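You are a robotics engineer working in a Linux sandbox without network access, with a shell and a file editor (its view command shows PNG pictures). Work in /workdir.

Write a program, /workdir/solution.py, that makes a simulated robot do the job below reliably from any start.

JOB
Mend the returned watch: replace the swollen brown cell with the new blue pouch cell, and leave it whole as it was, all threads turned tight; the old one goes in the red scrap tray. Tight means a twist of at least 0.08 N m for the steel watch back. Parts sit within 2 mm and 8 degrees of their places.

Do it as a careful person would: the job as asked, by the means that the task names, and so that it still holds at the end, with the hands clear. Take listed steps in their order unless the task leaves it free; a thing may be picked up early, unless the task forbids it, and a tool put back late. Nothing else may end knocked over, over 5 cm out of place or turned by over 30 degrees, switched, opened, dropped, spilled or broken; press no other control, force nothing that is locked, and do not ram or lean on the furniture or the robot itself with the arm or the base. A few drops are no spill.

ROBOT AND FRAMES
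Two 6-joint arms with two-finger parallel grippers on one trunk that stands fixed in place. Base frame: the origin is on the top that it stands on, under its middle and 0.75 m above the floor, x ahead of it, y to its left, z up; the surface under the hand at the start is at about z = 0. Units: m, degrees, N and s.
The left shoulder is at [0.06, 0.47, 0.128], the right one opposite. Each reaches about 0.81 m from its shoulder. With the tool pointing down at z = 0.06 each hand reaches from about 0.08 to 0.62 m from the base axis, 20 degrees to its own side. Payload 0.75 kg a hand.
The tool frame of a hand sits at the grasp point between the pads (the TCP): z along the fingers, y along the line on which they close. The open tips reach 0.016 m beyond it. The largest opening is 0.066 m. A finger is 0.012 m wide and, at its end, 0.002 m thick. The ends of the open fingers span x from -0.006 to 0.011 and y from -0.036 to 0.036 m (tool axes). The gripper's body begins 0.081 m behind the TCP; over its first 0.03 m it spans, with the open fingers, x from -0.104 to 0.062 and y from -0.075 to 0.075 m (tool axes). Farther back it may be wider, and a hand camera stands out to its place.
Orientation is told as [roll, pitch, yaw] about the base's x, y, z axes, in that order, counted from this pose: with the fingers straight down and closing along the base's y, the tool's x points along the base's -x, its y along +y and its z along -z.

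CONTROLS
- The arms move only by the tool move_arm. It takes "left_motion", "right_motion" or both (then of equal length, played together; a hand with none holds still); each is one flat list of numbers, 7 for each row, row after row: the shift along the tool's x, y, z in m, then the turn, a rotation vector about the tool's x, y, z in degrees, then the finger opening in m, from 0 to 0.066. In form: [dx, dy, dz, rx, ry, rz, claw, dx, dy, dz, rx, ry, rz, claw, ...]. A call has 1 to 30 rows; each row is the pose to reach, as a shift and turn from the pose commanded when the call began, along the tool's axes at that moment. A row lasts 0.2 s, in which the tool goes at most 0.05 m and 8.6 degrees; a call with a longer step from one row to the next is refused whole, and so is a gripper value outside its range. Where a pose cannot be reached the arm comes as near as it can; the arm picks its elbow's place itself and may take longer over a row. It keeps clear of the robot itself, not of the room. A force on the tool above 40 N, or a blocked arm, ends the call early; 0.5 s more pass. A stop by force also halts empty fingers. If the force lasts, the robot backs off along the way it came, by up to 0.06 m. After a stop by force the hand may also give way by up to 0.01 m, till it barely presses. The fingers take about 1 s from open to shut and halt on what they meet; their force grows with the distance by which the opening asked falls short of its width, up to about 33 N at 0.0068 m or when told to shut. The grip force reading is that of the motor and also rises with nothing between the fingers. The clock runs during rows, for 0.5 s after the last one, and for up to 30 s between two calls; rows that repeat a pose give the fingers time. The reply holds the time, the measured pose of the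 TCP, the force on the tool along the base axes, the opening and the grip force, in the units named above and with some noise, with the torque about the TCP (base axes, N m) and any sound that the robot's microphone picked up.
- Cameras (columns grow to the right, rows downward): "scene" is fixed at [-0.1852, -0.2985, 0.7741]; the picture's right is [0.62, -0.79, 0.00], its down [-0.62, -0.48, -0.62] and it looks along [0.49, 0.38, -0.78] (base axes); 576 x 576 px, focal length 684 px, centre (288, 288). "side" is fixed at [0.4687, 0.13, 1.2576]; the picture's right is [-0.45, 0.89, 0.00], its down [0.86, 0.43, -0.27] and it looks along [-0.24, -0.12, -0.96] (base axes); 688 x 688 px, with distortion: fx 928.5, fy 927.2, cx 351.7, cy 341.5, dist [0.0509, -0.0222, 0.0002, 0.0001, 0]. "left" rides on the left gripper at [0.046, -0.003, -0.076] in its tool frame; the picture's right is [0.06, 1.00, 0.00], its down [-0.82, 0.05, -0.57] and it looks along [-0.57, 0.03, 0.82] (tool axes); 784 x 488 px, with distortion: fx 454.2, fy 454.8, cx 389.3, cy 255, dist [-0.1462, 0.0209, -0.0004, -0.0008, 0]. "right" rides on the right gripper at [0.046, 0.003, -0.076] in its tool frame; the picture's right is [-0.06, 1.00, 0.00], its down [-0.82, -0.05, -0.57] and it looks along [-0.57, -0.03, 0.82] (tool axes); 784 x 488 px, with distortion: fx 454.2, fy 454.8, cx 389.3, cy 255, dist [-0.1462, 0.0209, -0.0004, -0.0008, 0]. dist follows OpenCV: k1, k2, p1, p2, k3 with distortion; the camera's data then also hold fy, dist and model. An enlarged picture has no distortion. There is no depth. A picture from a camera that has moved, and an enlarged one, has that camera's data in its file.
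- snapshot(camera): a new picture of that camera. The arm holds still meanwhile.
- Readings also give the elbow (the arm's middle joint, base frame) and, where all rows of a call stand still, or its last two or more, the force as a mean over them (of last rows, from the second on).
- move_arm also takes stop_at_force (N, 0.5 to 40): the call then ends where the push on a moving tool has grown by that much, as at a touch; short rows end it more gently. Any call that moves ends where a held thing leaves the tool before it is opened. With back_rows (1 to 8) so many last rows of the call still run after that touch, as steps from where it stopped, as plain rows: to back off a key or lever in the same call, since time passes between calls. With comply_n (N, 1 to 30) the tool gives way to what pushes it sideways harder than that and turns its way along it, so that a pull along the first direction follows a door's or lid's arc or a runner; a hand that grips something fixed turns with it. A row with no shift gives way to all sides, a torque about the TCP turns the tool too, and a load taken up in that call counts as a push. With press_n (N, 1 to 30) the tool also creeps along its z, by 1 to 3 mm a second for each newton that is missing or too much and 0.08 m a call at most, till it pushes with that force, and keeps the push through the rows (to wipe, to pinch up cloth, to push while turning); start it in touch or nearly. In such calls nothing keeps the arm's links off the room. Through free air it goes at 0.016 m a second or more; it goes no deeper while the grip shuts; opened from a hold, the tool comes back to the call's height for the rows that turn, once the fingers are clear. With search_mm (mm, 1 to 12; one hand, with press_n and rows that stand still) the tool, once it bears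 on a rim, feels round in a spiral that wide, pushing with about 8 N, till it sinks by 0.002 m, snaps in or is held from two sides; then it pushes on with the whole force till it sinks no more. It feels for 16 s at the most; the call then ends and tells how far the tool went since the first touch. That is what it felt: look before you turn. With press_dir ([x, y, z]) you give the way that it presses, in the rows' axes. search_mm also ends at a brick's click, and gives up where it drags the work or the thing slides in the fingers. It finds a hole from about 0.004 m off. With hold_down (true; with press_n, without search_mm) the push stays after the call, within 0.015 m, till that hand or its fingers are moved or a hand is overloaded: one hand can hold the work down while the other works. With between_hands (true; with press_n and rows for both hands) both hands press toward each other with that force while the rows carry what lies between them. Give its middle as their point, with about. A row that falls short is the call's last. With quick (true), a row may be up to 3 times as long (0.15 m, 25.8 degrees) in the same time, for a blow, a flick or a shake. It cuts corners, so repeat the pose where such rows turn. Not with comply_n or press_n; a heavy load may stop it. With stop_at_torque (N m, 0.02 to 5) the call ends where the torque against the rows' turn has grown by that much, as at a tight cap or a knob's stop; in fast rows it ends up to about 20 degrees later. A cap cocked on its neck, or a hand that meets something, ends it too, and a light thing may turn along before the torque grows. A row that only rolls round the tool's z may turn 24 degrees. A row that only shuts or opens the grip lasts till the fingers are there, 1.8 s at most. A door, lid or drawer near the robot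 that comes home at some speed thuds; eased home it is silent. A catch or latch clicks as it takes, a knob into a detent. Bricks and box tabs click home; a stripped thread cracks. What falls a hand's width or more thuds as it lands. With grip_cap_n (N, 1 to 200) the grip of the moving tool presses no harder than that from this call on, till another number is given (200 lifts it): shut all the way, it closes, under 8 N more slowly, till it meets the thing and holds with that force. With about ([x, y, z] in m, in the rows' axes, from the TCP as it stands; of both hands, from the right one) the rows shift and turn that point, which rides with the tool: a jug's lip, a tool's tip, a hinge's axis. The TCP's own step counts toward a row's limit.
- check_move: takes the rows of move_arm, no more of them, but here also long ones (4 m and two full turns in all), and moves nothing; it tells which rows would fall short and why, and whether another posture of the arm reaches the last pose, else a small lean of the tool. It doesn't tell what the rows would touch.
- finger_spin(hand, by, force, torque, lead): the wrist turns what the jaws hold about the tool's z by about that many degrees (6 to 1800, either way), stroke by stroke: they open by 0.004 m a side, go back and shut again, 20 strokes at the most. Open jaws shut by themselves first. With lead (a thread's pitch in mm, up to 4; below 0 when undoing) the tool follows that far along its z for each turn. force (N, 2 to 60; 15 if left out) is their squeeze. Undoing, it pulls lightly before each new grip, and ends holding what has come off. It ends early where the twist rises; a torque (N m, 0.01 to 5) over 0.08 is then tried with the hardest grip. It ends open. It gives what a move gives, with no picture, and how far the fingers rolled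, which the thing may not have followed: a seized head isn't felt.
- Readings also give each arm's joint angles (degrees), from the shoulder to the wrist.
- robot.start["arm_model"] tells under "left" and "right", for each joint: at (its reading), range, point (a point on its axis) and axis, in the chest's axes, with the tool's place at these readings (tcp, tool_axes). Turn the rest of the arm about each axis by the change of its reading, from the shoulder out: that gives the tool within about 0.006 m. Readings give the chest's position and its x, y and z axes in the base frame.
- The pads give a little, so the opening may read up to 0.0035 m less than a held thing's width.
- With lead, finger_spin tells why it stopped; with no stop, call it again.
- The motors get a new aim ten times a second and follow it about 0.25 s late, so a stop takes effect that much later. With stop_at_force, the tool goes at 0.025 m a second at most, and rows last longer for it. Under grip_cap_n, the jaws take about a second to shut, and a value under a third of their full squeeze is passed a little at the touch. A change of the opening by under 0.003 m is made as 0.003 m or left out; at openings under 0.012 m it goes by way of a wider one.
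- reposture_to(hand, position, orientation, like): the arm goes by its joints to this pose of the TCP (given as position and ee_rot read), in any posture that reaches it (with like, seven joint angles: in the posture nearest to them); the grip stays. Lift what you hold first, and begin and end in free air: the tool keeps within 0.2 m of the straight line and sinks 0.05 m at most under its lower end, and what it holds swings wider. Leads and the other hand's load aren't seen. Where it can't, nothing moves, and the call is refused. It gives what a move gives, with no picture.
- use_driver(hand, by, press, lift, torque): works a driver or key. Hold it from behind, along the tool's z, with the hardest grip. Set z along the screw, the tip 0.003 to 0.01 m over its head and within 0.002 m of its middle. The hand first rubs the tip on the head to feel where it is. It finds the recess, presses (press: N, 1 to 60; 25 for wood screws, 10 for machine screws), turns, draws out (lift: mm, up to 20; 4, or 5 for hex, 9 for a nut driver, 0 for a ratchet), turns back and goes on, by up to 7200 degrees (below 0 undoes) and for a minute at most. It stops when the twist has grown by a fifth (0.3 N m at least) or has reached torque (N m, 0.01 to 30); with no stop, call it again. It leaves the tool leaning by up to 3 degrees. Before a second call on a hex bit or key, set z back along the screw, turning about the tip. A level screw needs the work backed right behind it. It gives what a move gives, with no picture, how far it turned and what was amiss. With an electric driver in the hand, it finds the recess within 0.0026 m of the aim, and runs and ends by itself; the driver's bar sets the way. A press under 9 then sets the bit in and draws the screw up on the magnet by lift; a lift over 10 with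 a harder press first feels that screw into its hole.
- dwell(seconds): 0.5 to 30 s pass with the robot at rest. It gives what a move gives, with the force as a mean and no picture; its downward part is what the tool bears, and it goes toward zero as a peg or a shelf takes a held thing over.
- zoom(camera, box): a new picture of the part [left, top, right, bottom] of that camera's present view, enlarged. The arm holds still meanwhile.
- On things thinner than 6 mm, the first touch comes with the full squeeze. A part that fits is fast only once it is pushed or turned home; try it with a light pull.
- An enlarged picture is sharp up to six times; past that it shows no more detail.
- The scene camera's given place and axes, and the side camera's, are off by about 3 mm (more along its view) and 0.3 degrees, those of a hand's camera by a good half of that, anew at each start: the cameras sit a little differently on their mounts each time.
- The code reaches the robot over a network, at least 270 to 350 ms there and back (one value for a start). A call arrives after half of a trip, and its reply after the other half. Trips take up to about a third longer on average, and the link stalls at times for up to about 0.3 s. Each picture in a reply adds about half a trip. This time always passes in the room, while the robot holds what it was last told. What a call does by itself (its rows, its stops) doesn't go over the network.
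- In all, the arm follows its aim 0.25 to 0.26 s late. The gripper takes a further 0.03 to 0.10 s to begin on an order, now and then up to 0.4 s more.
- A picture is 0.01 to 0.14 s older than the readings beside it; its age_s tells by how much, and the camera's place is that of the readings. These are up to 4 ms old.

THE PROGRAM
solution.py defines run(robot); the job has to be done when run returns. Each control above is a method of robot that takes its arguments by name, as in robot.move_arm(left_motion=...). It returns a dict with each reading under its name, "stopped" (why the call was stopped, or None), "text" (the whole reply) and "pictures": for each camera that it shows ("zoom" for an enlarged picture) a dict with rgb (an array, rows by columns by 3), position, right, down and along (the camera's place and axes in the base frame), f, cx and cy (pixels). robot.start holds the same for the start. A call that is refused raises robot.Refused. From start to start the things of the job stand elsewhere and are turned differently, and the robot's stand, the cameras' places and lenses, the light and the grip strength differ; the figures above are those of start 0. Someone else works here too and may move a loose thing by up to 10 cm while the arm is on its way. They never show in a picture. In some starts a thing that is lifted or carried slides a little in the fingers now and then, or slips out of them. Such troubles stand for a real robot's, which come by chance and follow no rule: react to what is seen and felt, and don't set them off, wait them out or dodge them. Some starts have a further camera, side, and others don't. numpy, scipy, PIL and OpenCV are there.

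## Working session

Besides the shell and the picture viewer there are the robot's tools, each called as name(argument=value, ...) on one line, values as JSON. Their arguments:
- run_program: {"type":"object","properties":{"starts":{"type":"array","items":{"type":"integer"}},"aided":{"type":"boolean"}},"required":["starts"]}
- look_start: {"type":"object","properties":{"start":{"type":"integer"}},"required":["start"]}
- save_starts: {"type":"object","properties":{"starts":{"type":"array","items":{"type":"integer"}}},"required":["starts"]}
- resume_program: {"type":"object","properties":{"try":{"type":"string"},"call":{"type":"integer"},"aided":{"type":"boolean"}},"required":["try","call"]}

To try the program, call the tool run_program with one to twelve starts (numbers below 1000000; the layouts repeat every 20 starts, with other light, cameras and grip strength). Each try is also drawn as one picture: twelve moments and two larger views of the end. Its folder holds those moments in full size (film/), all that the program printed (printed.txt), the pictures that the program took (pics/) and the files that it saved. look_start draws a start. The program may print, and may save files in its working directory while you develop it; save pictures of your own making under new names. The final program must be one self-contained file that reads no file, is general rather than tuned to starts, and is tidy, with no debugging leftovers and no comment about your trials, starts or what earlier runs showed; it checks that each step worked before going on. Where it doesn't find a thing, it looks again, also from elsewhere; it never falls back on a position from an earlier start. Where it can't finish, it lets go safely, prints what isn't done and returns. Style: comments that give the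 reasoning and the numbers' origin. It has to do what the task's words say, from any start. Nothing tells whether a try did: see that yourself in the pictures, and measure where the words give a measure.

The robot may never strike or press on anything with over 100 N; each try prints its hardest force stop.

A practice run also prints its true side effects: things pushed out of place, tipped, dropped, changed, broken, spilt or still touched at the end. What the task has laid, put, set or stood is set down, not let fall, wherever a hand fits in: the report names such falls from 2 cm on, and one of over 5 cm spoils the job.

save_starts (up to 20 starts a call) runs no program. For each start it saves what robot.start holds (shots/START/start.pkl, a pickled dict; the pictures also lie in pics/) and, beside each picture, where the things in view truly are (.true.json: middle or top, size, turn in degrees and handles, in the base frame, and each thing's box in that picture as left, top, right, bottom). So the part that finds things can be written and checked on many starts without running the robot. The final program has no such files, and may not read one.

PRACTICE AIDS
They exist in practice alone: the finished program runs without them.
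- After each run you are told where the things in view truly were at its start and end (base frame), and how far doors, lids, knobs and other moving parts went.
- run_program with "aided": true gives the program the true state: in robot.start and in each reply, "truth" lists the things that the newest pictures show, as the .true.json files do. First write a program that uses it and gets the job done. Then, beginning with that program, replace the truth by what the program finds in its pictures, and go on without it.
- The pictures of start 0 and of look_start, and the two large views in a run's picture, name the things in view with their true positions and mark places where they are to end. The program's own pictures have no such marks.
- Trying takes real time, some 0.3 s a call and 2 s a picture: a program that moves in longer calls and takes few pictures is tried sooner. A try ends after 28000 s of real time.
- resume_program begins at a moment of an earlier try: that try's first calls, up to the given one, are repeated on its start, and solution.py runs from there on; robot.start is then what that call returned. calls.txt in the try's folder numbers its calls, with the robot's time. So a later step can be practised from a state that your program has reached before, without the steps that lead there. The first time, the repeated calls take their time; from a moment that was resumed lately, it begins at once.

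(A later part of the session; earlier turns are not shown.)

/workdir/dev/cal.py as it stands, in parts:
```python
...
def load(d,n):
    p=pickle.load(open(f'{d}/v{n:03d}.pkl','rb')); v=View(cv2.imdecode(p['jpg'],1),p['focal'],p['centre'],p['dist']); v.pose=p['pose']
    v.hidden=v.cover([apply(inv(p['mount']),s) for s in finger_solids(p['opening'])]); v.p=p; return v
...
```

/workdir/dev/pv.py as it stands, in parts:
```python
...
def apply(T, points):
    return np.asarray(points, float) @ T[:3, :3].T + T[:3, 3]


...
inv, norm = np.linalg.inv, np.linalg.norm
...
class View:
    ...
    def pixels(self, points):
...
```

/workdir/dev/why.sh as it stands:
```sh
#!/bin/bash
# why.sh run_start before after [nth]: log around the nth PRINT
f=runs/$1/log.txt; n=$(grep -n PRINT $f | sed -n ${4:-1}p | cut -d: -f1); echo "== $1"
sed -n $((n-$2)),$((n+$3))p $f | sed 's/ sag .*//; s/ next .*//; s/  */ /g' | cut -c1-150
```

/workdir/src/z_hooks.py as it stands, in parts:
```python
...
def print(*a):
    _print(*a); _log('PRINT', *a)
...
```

```bash
cd /workdir && for s in 400 403 411; do grep -h -e blob -e elbow -e place -e "left the" runs/029_start$s/log.txt | cut -c1-130 | head -14; echo; done; cat > dev/crop.py <<'EOF'
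from cal import *
rows=[]
for d in sorted(glob.glob('runs/029_*')):
    try: L=open(d+'/log.txt').read()
    except: continue
    row=[]
    for n,x,y in re.findall(r'blob pic(\d+) \[ *(\S+) +(\S+) *\]',L)[int(sys.argv[1])::2]:
        v=load(d,int(n)); c=v.pixels(apply(inv(v.pose),(float(x),float(y),5))); s=v.focal[0]/apply(inv(v.pose),(float(x),float(y),5))[2]
        row.append(cv2.warpAffine(v.rgb,np.array([[5.5/s,0,130-c[0]*5.5/s],[0,5.5/s,90-c[1]*5.5/s]]),(260,180)))
    rows.append(np.hstack(row+[np.zeros((180,260,3),np.uint8)]*(6-len(row))))
cv2.imwrite('v/a.png',np.vstack(rows)[...,::-1])
EOF
python3 dev/crop.py 1
```

```text
 306.3 place [ 130. -210.]
 336.4   blob pic30 [ 131.36 -208.13] 0  32.0 x 12.0
 352.5   blob pic31 [ 132.11 -210.63] 0  30.5 x 12.0
 375.8 elbow [0.0281, -0.5312, 0.4261] [62.3, -24.3, 0.0, 159.8, 65.5, 17.0, -88.2]
 385.3   blob pic33 [ 141.46 -219.3 ] 0  33.5 x 12.5
 399.9   blob pic34 [ 140.21 -222.8 ] 0  31.5 x 12.0
 423.0 elbow [0.0289, -0.5319, 0.426] [63.9, -24.4, 0.0, 159.8, 62.1, 16.6, -83.0]
 432.4   blob pic36 [ 138.14 -203.32] 0  33.0 x 12.5
 448.0   blob pic37 [ 138.14 -206.32] 0  31.0 x 12.0
 471.3 elbow [0.0273, -0.5318, 0.4259] [62.1, -24.6, 0.0, 160.1, 65.0, 17.7, -87.4]
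 480.8   blob pic39 [ 138.78 -204.07] 0  33.0 x 12.0
 496.9   blob pic40 [ 138.78 -207.07] 0  31.0 x 12.0
 521.7 elbow [0.027, -0.5319, 0.4261] [62.0, -24.4, 0.0, 159.7, 63.1, 19.1, -85.1]
 531.1   blob pic42 [ 136.05 -201.84] 1  33.0 x 12.4

 300.2 place [  70. -230.]
 329.5   blob pic30 [  69.81 -226.23] -1  33.0 x 12.2
 343.3   blob pic31 [  72.81 -231.98] 0  30.0 x 11.5
 362.4 elbow [0.054, -0.6239, 0.3919] [87.7, -41.5, 0.0, 164.8, -0.9, 15.1, -2.3]
 371.1   blob pic33 [  69.65 -246.75] 7  34.2 x 10.3
 398.6   blob pic34 [  68.01 -248.92] 7  14.2 x 3.7
 420.2 PRINT exp: the clip has left the fingers

 319.6 place [  20. -180.]
 344.1   blob pic30 [  17.36 -178.8 ] 0  30.0 x 12.0
 364.6   blob pic31 [  16.61 -178.13] -1  30.7 x 12.3
 387.6 PRINT exp: the clip has left the fingers
```

View /workdir/v/a.png

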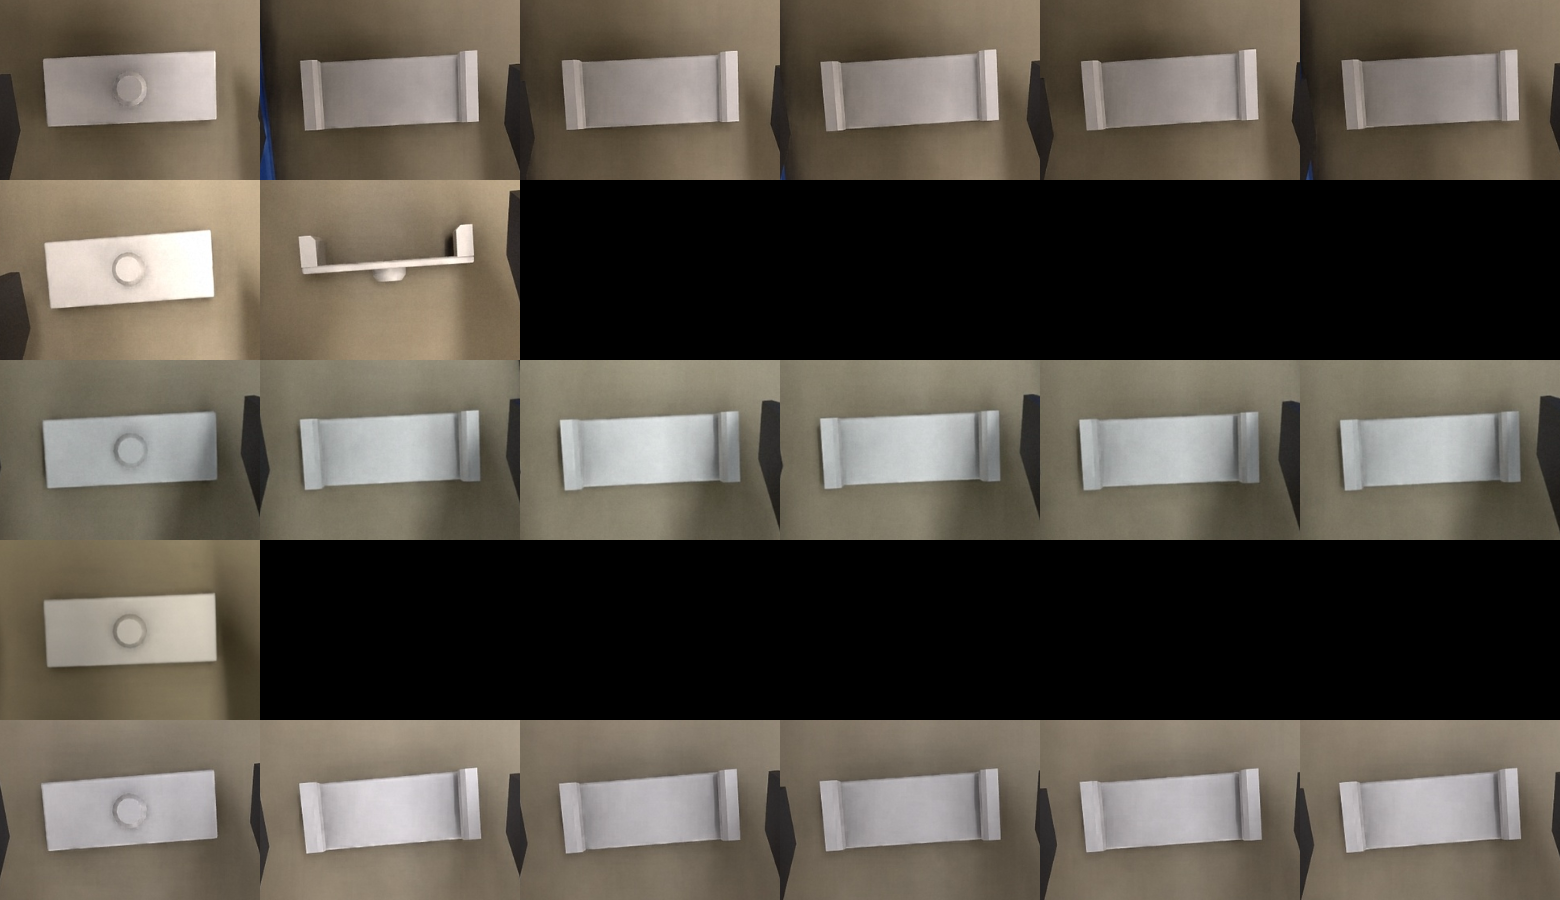

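```bash
cd /workdir && dev/why.sh 029_start411 14 1; dev/why.sh 029_start403 24 0; grep -A14 "blob pic34" runs/029_start400/log.txt | sed 's/ sag .*//; s/  */ /g'; python3 -c "
import pickle; s=pickle.load(open('shots/7/start.pkl','rb')); print(s['arm_model']['right'])"
```

```text
== 029_start411
 342.2 move r [ 18. -176. 106.] err [-0.7 0.4 0.08] F [0.5, -0.9, -8.4]
 344.1 move r [ 24. -203. 105.] err [ 0.11 0.09 -1.53] F [-2.1, 11.0, 1.7]
 344.1 fit pic29 parts rest r10 share 0.98 n243 weak 1.00 off [-5.86 -4.3 0.78 0.05 -0.15 0.17]
 344.1 blob pic30 [ 17.36 -178.8 ] 0 30.0 x 12.0
 347.6 move r [ 17. -168. 101.] err [-0.66 0.98 0.48] F [1.1, -12.2, -2.1]
 349.0 TEXT right hand out of reach, approached as far as the arm can: row 3 (row 3: the arm would meet the robot's body; short by 0.006 m and 0.0 deg
 349.0 move r [ 18. -169. 78.] err [ 0.44 -0.12 20.71] F [-1.1, 2.5, 5.7]
 351.8 grip (40,) w 39.8 f 0.0
 353.6 TEXT right hand out of reach, approached as far as the arm can: row 5 (row 5: the arm would meet the robot's body; short by 0.01 m and 0.0 degr
 364.6 go 6 err [-0.46 -7.12 33.21 -1.49 -0.09 0.52] tipz 52.5 F [0.5, 2.7, 4.9]
 364.6 blob pic31 [ 16.61 -178.13] -1 30.7 x 12.3
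 367.1 TEXT right hand out of reach, approached as far as the arm can: row 6 (row 6: the arm would meet the robot's body; short by 0.008 m and 0.0 deg
 380.9 go 7 err [ 1.01 -9.89 40.31 -1.99 -0.02 0.44] tipz 43.6 F [0.4, 3.9, 4.8]
 385.4 grip (0, 8) w 0.0 f 26.2
 387.6 PRINT exp: the clip has left the fingers
 389.3 TAKE clip real 342
== 029_start403
 343.3 blob pic31 [ 72.81 -231.98] 0 30.0 x 11.5
 345.9 go 1 err [-0.51 0.36 0.35 0.04 0.11 0.06] tipz 3.3 F [-1.1, 1.1, 5.2]
 348.7 grip (0, 8) w 30.3 f 8.5
 350.9 move r [ 73. -221. 29.] err [ 0.1 0.8 -1.3] F [0.8, 0.6, -8.5]
 350.9 SET_DOWN right clip real 321
 353.0 move r [ 73. -221. 57.] err [ 0.4 0.6 -0.27] F [0.4, 0.7, -9.1]
 356.7 move r [ 72. -238. 61.] err [1.8 0.35 2.92] F [2.8, 10.1, -1.2]
 358.3 TEXT right hand out of reach, approached as far as the arm can: row 3 (row 3: the arm can't take that pose from this posture; short by 0.005 m 
 358.3 move r [ 71. -240. 51.] err [ 0.9 -2.05 23.61] F [-3.7, -2.4, 4.8]
 359.5 TEXT right hand out of reach, approached as far as the arm can: row 1 (row 1: the arm can't take that pose from this posture; short by 0.022 m 
 359.5 move r [ 71. -241. 50.] err [ 0.8 -3.35 30.81] F [2.1, 2.2, -2.3]
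 362.4 grip (np.float64(42.68000000000001),) w 42.3 f 0.0
 362.4 elbow [0.054, -0.6239, 0.3919] [87.7, -41.5, 0.0, 164.8, -0.9, 15.1, -2.3]
 364.6 move r [ 70. -238. 141.] err [ 0.2 3.1 36.35] F [1.0, 6.0, -8.9]
 371.1 move r [ 46. -229. 133.] err [-0.76 0.98 26.98] F [0.6, -8.4, -3.0]
 371.1 fit pic32 parts rest r10 share 1.00 n262 weak 0.93 off [ 0.49 0.6 1.01 -0.22 0.14 -0.14]
 371.1 blob pic33 [ 69.65 -246.75] 7 34.2 x 10.3
 378.8 move r [ 68. -224. 146.] err [-0.71 13.2 16.87] F [-0.3, -10.6, -2.8]
 383.0 move r [ 68. -247. 72.] err [-0.01 -9.5 14.86] F [-0.3, 1.2, 5.7]
 385.7 grip (40,) w 39.3 f 0.1
 398.6 go 6 err [ 0.19 -6.8 9.96 -1.52 -0.22 -0.01] tipz 29.2 F [-0.3, -3.4, 2.7]
 398.6 blob pic34 [ 68.01 -248.92] 7 14.2 x 3.7
 413.6 go 7 err [ 0.37 -8.23 10.06 -1.62 -0.04 0.16] tipz 13.3 F [-0.3, -2.3, 3.5]
 417.9 grip (0, 8) w 0.0 f 26.3
 420.2 PRINT exp: the clip has left the fingers
 399.9 blob pic34 [ 140.21 -222.8 ] 0 31.5 x 12.0
 402.6 go 1 err [ 0.19 0.68 0.54 -0. 0.02 0.27] tipz 3.5 F [2.2, 4.8, 10.1]
 405.3 grip (0, 8) w 30.2 f 7.7
 407.6 move r [ 140. -213. 29.] err [-0.1 -0.3 -2.1] F [-0.6, -1.9, -8.7]
 407.6 SET_DOWN right clip real 367
 409.7 move r [ 140. -212. 55.] err [ 0.2 0.6 -1.83] F [-0.2, -1.2, -9.4]
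 413.4 move r [ 130. -217. 62.] err [0.2 0.85 3.8 ] F [5.8, 10.5, -0.1]
 416.1 move r [ 130. -220. 26.] err [ 0. -2.15 -2.23] F [1.9, 0.2, 2.1]
 418.3 move r [ 129. -218. 19.] err [-0.6 0.25 -0.63] F [-1.4, -1.7, 8.0]
 420.7 grip (np.float64(42.68000000000001),) w 42.3 f 0.0
 423.0 move r [ 128. -218. 58.] err [-1.9 0. -0.27] F [-4.4, 1.7, -4.7]
 423.0 elbow [0.0289, -0.5319, 0.426] [63.9, -24.4, 0.0, 159.8, 62.1, 16.6, -83.0]
 425.5 move r [ 127. -217. 104.] err [-0.2 0.3 -0.25] F [-1.5, 2.9, -10.6]
 432.4 move r [ 107. -200. 105.] err [ 0.67 0.84 -0.64] F [-2.2, -10.4, -3.6]
 432.4 fit pic35 parts rest r10 share 0.99 n270 weak 0.94 off [-0.03 0.14 0.59 -0.05 0.16 0.05] next 0.00 0.0s
{'at': [17.51, -19.89, 0.0, 103.69, 0.12, 96.64, 17.4], 'range': [[-175.0, 175.0], [-104.0, 70.0], [0.0, 0.0], [2.0, 178.0], [-175.0, 175.0], [-105.0, 126.0], [-175.0, 175.0]], 'point': [[0.06, -0.47, -0.048], [0.06, -0.47, 0.0], [0.06, -0.47, 0.0], [0.0161, -0.4839, 0.3024], [0.2057, -0.424, 0.324], [0.3005, -0.3941, 0.3348], [0.2996, -0.3942, 0.23]], 'axis': [[0.0, 0.0, 1.0], [-0.3009, 0.9537, 0.0], [0.0, 0.0, 0.0], [-0.3009, 0.9537, 0.0], [0.9481, 0.2991, 0.1079], [-0.3011, 0.9536, 0.0022], [-0.0081, -0.0003, -1.0]], 'slides': [False, False, False, False, False, False, False], 'tcp': [0.2989, -0.3942, 0.135], 'tool_axes': [[-1.0, -0.0014, 0.0073], [-0.0015, 1.0, -0.0003], [-0.0073, -0.0003, -1.0]]}
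```

```bash
cd /workdir; ls; ls hist dev; cat build.sh; wc -l src/*.py
```

```text
__pycache__
build.sh
dev
hist
pics
runs
shots
solution.py
src
start0
v
dev:
__pycache__
an1.py
an2.py
an3.py
an4.py
arm.py
ba.py
cal.py
cal2.py
cal3.py
crop.py
e1.py
ed.py
h1.py
h2.py
h3.py
h4.py
hand.py
kin.py
l1.py
lib0.py
models.py
mont.py
ortho.py
ortho2.py
plot.py
prog.py
pv.py
q1.py
q2.py
q3.py
q4.py
runs
st.py
st2.py
t1.py
t2.py
t3.py
t4.py
t4b.py
t5.py
t6.py
t7.py
t8.py
t9.py
v
vis.py
why.sh
x_turn.py

hist:
src_026
src_027
src_028
#!/bin/bash
# ./build.sh [dev|final] [extra hook file]
cd /workdir; cat src/[a-e]_*.py > dev/prog.py; cat src/[a-c]_*.py > dev/pv.py
if [ "$1" = final ]; then cp dev/prog.py solution.py; else cat dev/prog.py src/z_hooks.py $2 > solution.py; fi
python3 -m py_compile solution.py && wc -l dev/prog.py
   88 src/a_geom.py
  271 src/b_vision.py
  102 src/c_shapes.py
  347 src/d_arm.py
  689 src/e_job.py
   19 src/x_id.py
   68 src/z_hooks.py
 1584 total
```

```bash
cd /workdir; cat src/a_geom.py src/b_vision.py
```

```text
"""Replace the cell of a watch that lies face down in a bolted holder.

The watch is a stack: board, cell, clip, coil, screw back.  It is taken apart onto the
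parts rest, the old cell goes to the tray, and it is built up again round the new cell.

The arms' readings are off by millimetres and degrees, the seats leave half a millimetre.
So every grasp and every landing is steered by the hand's camera: edge models of the part
and of what it stands on are fitted to one picture, which gives their relative pose free
of the arm's errors, and only the last few millimetres are left to the readings.

Units are mm, degrees and N; a pose is a 4 x 4 matrix.
"""
import functools
import itertools

import cv2
import numpy as np
from scipy.ndimage import gaussian_filter1d, maximum_filter
from scipy.spatial.transform import Rotation


class Trouble(Exception):
    """A step went wrong; it can be tried again."""


class Stuck(Exception):
    """The job cannot go on."""


# ---------------------------------------------------------------- poses

def pose(xyz=(0, 0, 0), turn=(0, 0, 0)):
    T = np.eye(4)
    T[:3, :3] = Rotation.from_rotvec(turn, degrees=True).as_matrix()
    T[:3, 3] = xyz
    return T


def flat(x=0.0, y=0.0, z=0.0, yaw=0.0):
    return pose((x, y, z), (0, 0, yaw))


def above(T, lift):
    return flat(z=lift) @ T


def apply(T, points):
    return np.asarray(points, float) @ T[:3, :3].T + T[:3, 3]


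def turn_of(T):
    return Rotation.from_matrix(T[:3, :3]).as_rotvec(degrees=True)


def yaw_of(T):
    return np.degrees(np.arctan2(T[1, 0], T[0, 0]))


def tilt_of(T):
    return np.degrees(np.arccos(np.clip(T[2, 2], -1, 1)))


def wrapped(angle, period=360):
    return (angle + period / 2) % period - period / 2


def gap(A, B):
    """The shift and the turn that lead from A to B, along the outer axes."""
    return np.r_[B[:3, 3] - A[:3, 3], turn_of(B @ inv(A))]


def between(A, B, share):
    step = share * gap(A, B)
    T = pose(turn=step[3:]) @ A
    T[:3, 3] = A[:3, 3] + step[:3]
    return T


def levelling(T):
    """The smallest turn that stands T's z axis upright."""
    axis = np.cross(T[:3, 2], (0, 0, 1))
    return pose(turn=tilt_of(T) * axis / (norm(axis) + 1e-12))


inv, norm = np.linalg.inv, np.linalg.norm
DOWN = pose(turn=(0, 180, 0))  # the tool's axes with the fingers straight down


# ---------------------------------------------------------------- fitting edge models

# An edge is sought in brightness, in the dimmest channel's, which is high on white things
# alone, or in a colour ratio, which shadows hardly change.
LIGHT, WHITE, WARM, RED, SCARLET = range(5)
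# A side wall has its top's colour, so the outline seen is the far top edge and the near foot.
ALWAYS, FAR, NEAR = 0, -1, 1


class View:
    """A picture with its lens.  Points are given in the camera's own frame."""

    def __init__(self, rgb, focal, centre, dist=(0, 0, 0, 0)):
        self.rgb, self.focal, self.centre, self.dist = rgb, np.array(focal), np.array(centre), dist
        self.size = np.array(rgb.shape[1::-1])
        self.hidden = np.zeros(rgb.shape[:2], np.uint8)
        self.pose = np.eye(4)
        r, g, b = cv2.split(cv2.GaussianBlur(rgb.astype(np.float32), (0, 0), 0.7))
        total = r + g + b + 30  # the 30 keeps the ratios quiet where it is black
        red = 4 * (r - g) / total
        self.planes = (total / 3, np.min([r, g, b], axis=0) + 10, 4 * (r - b) / total, red,
                       np.minimum(red, 1.1))  # above 1.1 all reds count alike

    @classmethod
    def of(cls, picture):
        # The robot counts pixels from their corner, OpenCV from their middle.
        view = cls(picture['rgb'], (picture['f'], picture.get('fy', picture['f'])),
                   (picture['cx'] - 0.5, picture['cy'] - 0.5), picture.get('dist', (0, 0, 0, 0)))
        axes = np.c_[picture['right'], picture['down'], picture['along']]
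        view.pose = pose(1e3 * np.array(picture['position']),
                         Rotation.from_matrix(axes).as_rotvec(degrees=True))
        return view

    def pixels(self, points):
        xy = points[..., :2] / np.maximum(points[..., 2:], 5.0)
        x, y = xy[..., 0], xy[..., 1]
        k1, k2, p1, p2 = self.dist[:4]
        r2 = np.minimum(x * x + y * y, 3.0)  # far outside the picture the polynomial runs wild
        gain = 1 + k1 * r2 + k2 * r2 * r2
        bent = np.stack([x * gain + 2 * p1 * x * y + p2 * (r2 + 2 * x * x),
                         y * gain + 2 * p2 * x * y + p1 * (r2 + 2 * y * y)], -1)
        return bent * self.focal + self.centre

    def cover(self, solids):
        """Per pixel, the number (from 1) of the last convex solid on it, with a 2 px rim."""
        mask = np.zeros_like(self.hidden)
        for number, corners in enumerate(solids, 1):
            uv = np.clip(self.pixels(corners), -2e4, 2e4).round().astype(np.int32)
            cv2.fillConvexPoly(mask, cv2.convexHull(uv), number)
        return cv2.dilate(mask, np.ones((5, 5), np.uint8))

    def overhead(self, X, height, half, step):
        """The picture as the same camera would take it looking straight down on X's top, so
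        that a shift along that top is a plain shift of pixels.  Its pose is in X's frame."""
        ticks = step * np.arange(-half, half + 1)
        x, y = np.meshgrid(ticks, -ticks)
        uv = self.pixels(apply(X, np.dstack([x, y, np.full_like(x, height)]))).astype(np.float32)
        blur = 0.35 * step * self.focal[0] / X[2, 3]
        rgb = cv2.remap(cv2.GaussianBlur(self.rgb, (0, 0), blur), uv, None, cv2.INTER_LINEAR)
        eye = inv(X)[:3, 3]
        view = View(rgb, [(eye[2] - height) / step] * 2, half + eye[:2] * (1, -1) / step)
        view.pose = pose(eye, (180, 0, 0))
        view.hidden = cv2.dilate(cv2.remap(self.hidden, uv, None, cv2.INTER_NEAREST, borderValue=1),
                                 np.ones((5, 5), np.uint8))
        return view


def oval(a, b=None, x=0.0, y=0.0):
    """Points round an ellipse, and their outward normals."""
    b = b or a
    count = int(np.clip(5 * a, 20, 110))
    angles = 2 * np.pi * (np.arange(count) + 0.5) / count
    ring = np.c_[np.cos(angles), np.sin(angles)]
    normals = ring * (b, a)
    return ring * (a, b) + (x, y), normals / norm(normals, axis=1, keepdims=True)


def sides(length, width, x=0.0, y=0.0, corner=0.7):
    """The four sides of an oblong, its two ends first, each as points and normals."""
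    found = []
    for across, along, axis in ((length, width, 0), (width, length, 1)):
        run = np.linspace(-1, 1, int(np.clip(along / 0.9, 4, 28))) * (along / 2 - corner)
        for normal in np.eye(2)[axis], -np.eye(2)[axis]:
            points = (x, y) + normal * across / 2 + np.outer(run, normal[::-1])
            found.append((points, np.tile(normal, (len(run), 1))))
    return found


class Model:
    """Edge points of a thing, and convex solids that hide the edges added before them."""

    EDGE = np.dtype([('point', float, 3), ('normal', float, 3), ('along', float, 3), ('face', float, 3),
                     ('plane', int), ('sign', int), ('layer', int), ('number', int)])

    def __init__(self):
        self.edges, self.solids = np.zeros(0, self.EDGE), []

    def add(self, points, normals, along, face, plane, sign):
        """face: the edge is seen only from that side, or with 0 from all.
        sign: 1 if the plane's value is higher inside, -1 if lower, 0 if either may be."""
        new = np.zeros(len(points), self.EDGE)
        values = points, normals, along, face, plane, sign, len(self.solids), len(self.edges)
        for name, value in zip(self.EDGE.names, values):
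            new[name] = value
        self.edges = np.concatenate([self.edges, new])
        return self

    def line(self, a, b, count, normal, face, plane, sign):
        run = np.subtract(b, a)
        points = a + np.linspace(0.08, 0.92, count)[:, None] * run
        return self.add(points, normal, run / norm(run), face, plane, sign)

    def edge(self, outlines, z, plane, sign, side=ALWAYS):
        for points, normals in outlines:
            normals = np.c_[normals, np.zeros(len(points))]
            self.add(np.c_[points, np.full(len(points), z)], normals,
                     np.cross((0, 0, 1), normals), side * normals, plane, sign)
        return self

    def solid(self, outlines, foot, top):
        rim = np.vstack([points + 0.3 * normals for points, normals in outlines])
        self.solids.append(np.vstack([np.c_[rim, np.full(len(rim), z)] for z in (foot, top)]))
        return self

    def block(self, outlines, foot, top, plane, sign):
        self.solid(outlines, foot, top).edge(outlines, top, plane, sign, FAR)
        return self.edge(outlines, foot, plane, sign, NEAR)

    def under(self, solids):
        """The same thing with these solids standing on it."""
        model = Model()
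        model.edges, model.solids = self.edges, self.solids + solids
        return model

    @property
    def radius(self):
        return norm(self.edges['point'][:, :2], axis=1).max()

    def seen(self, view, X, hidden=True):
        """The edge points in sight at the pose X, their pixels and their normals there."""
        edges = self.edges
        facing = ((inv(X)[:3, 3] - edges['point']) * edges['face']).sum(1)
        uv = view.pixels(apply(X, edges['point']))
        keep = (facing >= 0) & (uv > 4).all(1) & (uv < view.size - 5).all(1)
        edges, uv = edges[keep], uv[keep]
        column, row = uv.round().astype(int).T
        keep = view.cover([apply(X, s) for s in self.solids])[row, column] <= edges['layer']
        if hidden:
            keep &= view.hidden[row, column] == 0
        edges, uv = edges[keep], uv[keep]
        along, outward = (view.pixels(apply(X, edges['point'] + 0.1 * edges[name])) - uv
                          for name in ('along', 'normal'))
        normals = along[:, ::-1] * (1, -1) / (norm(along, axis=1, keepdims=True) + 1e-9)
        return edges, uv, normals * np.sign((outward * normals).sum(1, keepdims=True))


def nearest_edges(view, edges, uv, normals, reach):
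    """How far along each normal the picture has the edge (px), and the trust in it (0 to 1)."""
    steps = np.arange(-reach - 3, reach + 3.01, 0.5)
    slope = np.zeros((len(edges), len(steps)))
    for plane in np.unique(edges['plane']):
        mine = edges['plane'] == plane
        across = normals[mine, None]
        lines = [uv[mine, None] + steps[:, None] * across + aside * across[..., ::-1] * (1, -1)
                 for aside in (-1.5, 0, 1.5)]
        profile = np.mean([cv2.remap(view.planes[plane], line.astype(np.float32), None,
                                     cv2.INTER_LINEAR, borderMode=cv2.BORDER_REPLICATE)
                           for line in lines], axis=0)
        slope[mine] = -2 * gaussian_filter1d(profile, 1.6, order=1, mode='nearest')
        if plane in (LIGHT, WHITE):  # as a share of what is there, so that the light doesn't count
            slope[mine] /= gaussian_filter1d(profile, 12, mode='nearest') + 10
    sign = edges['sign'][:, None]
    slope = np.where(sign == 0, np.abs(slope), np.maximum(sign * slope, 0))
    peaks = (slope == maximum_filter(slope, (1, 3))) & (np.abs(steps) <= reach + 0.5)
    merit = peaks * np.sqrt(slope) * np.exp(-0.5 * (steps / reach) ** 2)
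    rows, best = np.arange(len(edges)), np.clip(merit.argmax(1), 1, len(steps) - 2)
    a, b, c = (slope[rows, best + k] for k in (-1, 0, 1))
    summit = 0.25 * np.clip((a - c) / np.minimum(a - 2 * b + c, -1e-9), -1, 1)
    # The cameras' grain makes slopes of up to 0.015 a pixel; 0.055 is a sure edge.
    return steps[best] + summit, (merit[rows, best] > 0) * np.clip((b - 0.015) / 0.04, 0, 1)


class Fit:
    """A pose in the camera's frame, with how many of the edge points in sight were found
    (count), their share, and the share on the edge that was found worst (weakest)."""

    def __init__(self, X, numbers=(), found=()):
        self.X, self.count = X, int(np.sum(found))
        self.share = self.count / max(len(found), 1)
        groups = [found[numbers == n] for n in np.unique(numbers)]
        self.weakest = min((g.mean() for g in groups if len(g) >= 8), default=0.0)
        self.merit = self.count * self.share


def refine(view, model, X, doubt, reach=12.0):
    """Robust least squares from the pose X, which is trusted to `doubt` (3 mm, 3 degrees)."""
    prior, stiffness = X, np.array(doubt, float) ** -2
    nudges = [pose(d[:3], d[3:]) for d in 0.01 * np.eye(6)]
    for reach in np.geomspace(max(reach, 3.0), 2.5, 5):
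        edges, uv, normals = model.seen(view, X)
        if len(edges) < 8:
            return Fit(X)
        shift, trust = nearest_edges(view, edges, uv, normals, reach)
        goals = uv + shift[:, None] * normals

        def misses(Y):
            return ((goals - view.pixels(apply(Y, edges['point']))) * normals).sum(1)

        for scale in reach / 2, reach / 4, reach / 6 + 0.2:
            miss = misses(X)
            J = np.stack([(miss - misses(X @ nudge)) / 0.01 for nudge in nudges], 1)
            # Neighbouring points share their errors, so each counts as good to 2 px only.
            weight = trust / (1 + (miss / scale) ** 2) ** 2 / 4
            drift = gap(np.eye(4), inv(prior) @ X)
            step = np.linalg.solve(J.T @ (J * weight[:, None]) + np.diag(stiffness),
                                   J.T @ (weight * miss) - stiffness * drift)
            X = X @ pose(step[:3], step[3:])
    near = max(1.5, 0.45 * view.focal[0] / X[2, 3])  # px; blur shifts colour edges by 0.3 mm
    return Fit(X, edges['number'], (np.abs(misses(X)) < near) & (trust > 0.3))


def sweep(view, model, X, reach, turns, step):
    """Slide the model over X's plane within `reach` of it, turned by each of the turns, and
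    score how well the picture's slopes line up with its edges.  Yields the best (score, pose)."""
    span = int(np.ceil(reach / step))
    half = span + int(1.3 * model.radius / step) + 8
    top = view.overhead(X, model.edges['point'][:, 2].mean(), half, step)
    slopes = {}
    for plane in np.unique(model.edges['plane']):
        values = np.log(top.planes[plane]) if plane in (LIGHT, WHITE) else top.planes[plane]
        slope = np.dstack([cv2.Sobel(values, cv2.CV_32F, *order) for order in ((1, 0), (0, 1))]) / 8
        slope *= (top.hidden == 0)[..., None] / (norm(slope, axis=2, keepdims=True) + 0.04)
        slopes[plane] = np.pad(slope, ((span, span), (span, span), (0, 0)))

    @functools.cache
    def answer(plane, sign, way):
        fall = slopes[plane] @ -np.float32([np.cos(way), np.sin(way)])
        return np.maximum(sign * fall, 0) ** 2 if sign else 0.7 * fall ** 2

    for turn in turns:
        edges, uv, normals = model.seen(top, inv(top.pose) @ turn, hidden=False)
        ways = np.round(np.arctan2(normals[:, 1], normals[:, 0]) * 4) / 4  # 14 degrees apart
        some = list(zip(edges['plane'].tolist(), edges['sign'].tolist(), ways.tolist(),
                        uv.round().astype(int).tolist()))[::len(edges) // 160 + 1]
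        total = np.zeros((2 * span + 1,) * 2, np.float32)
        for plane, sign, way, (u, v) in some:
            total += answer(plane, sign, way)[v:v + 2 * span + 1, u:u + 2 * span + 1]
        peaks = np.argwhere((total == cv2.dilate(total, np.ones((9, 9)))) & (total > 0.7 * total.max()))
        for v, u in peaks[np.argsort(-total[tuple(peaks.T)])[:8]]:
            yield total[v, u] / len(some), X @ flat((u - span) * step, (span - v) * step) @ turn


def locate(view, model, guesses, reach, turns, doubt, tries=4):
    """Fits of the model within `reach` of any of the guessed poses, the best first."""
    guesses = [X for X in guesses if X[2, 3] > 40 and inv(X)[2, 3] > 40]  # before the lens, face up
    if not guesses:
        return [Fit(np.eye(4))]
    scale = view.focal[0] / np.mean([X[2, 3] for X in guesses])
    grain = np.clip(scale * model.radius / 35, 1.2, 6)  # px a step: 70 steps across the thing
    scored = [hit for X in guesses for hit in sweep(view, model, X, reach, turns, grain / scale)]
    starts = []
    for _, X in sorted(scored, key=lambda hit: -hit[0]):
        steps = (gap(X, Y) for Y in starts)
        if all(norm(s[:3]) > 3 * grain / scale or norm(s[3:]) > 20 for s in steps):
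            starts.append(X)
        if len(starts) == tries:
            break
    fits = [refine(view, model, X, doubt, 2.5 * grain) for X in starts]
    return sorted(fits, key=lambda fit: -fit.merit) or [Fit(guesses[0])]
```

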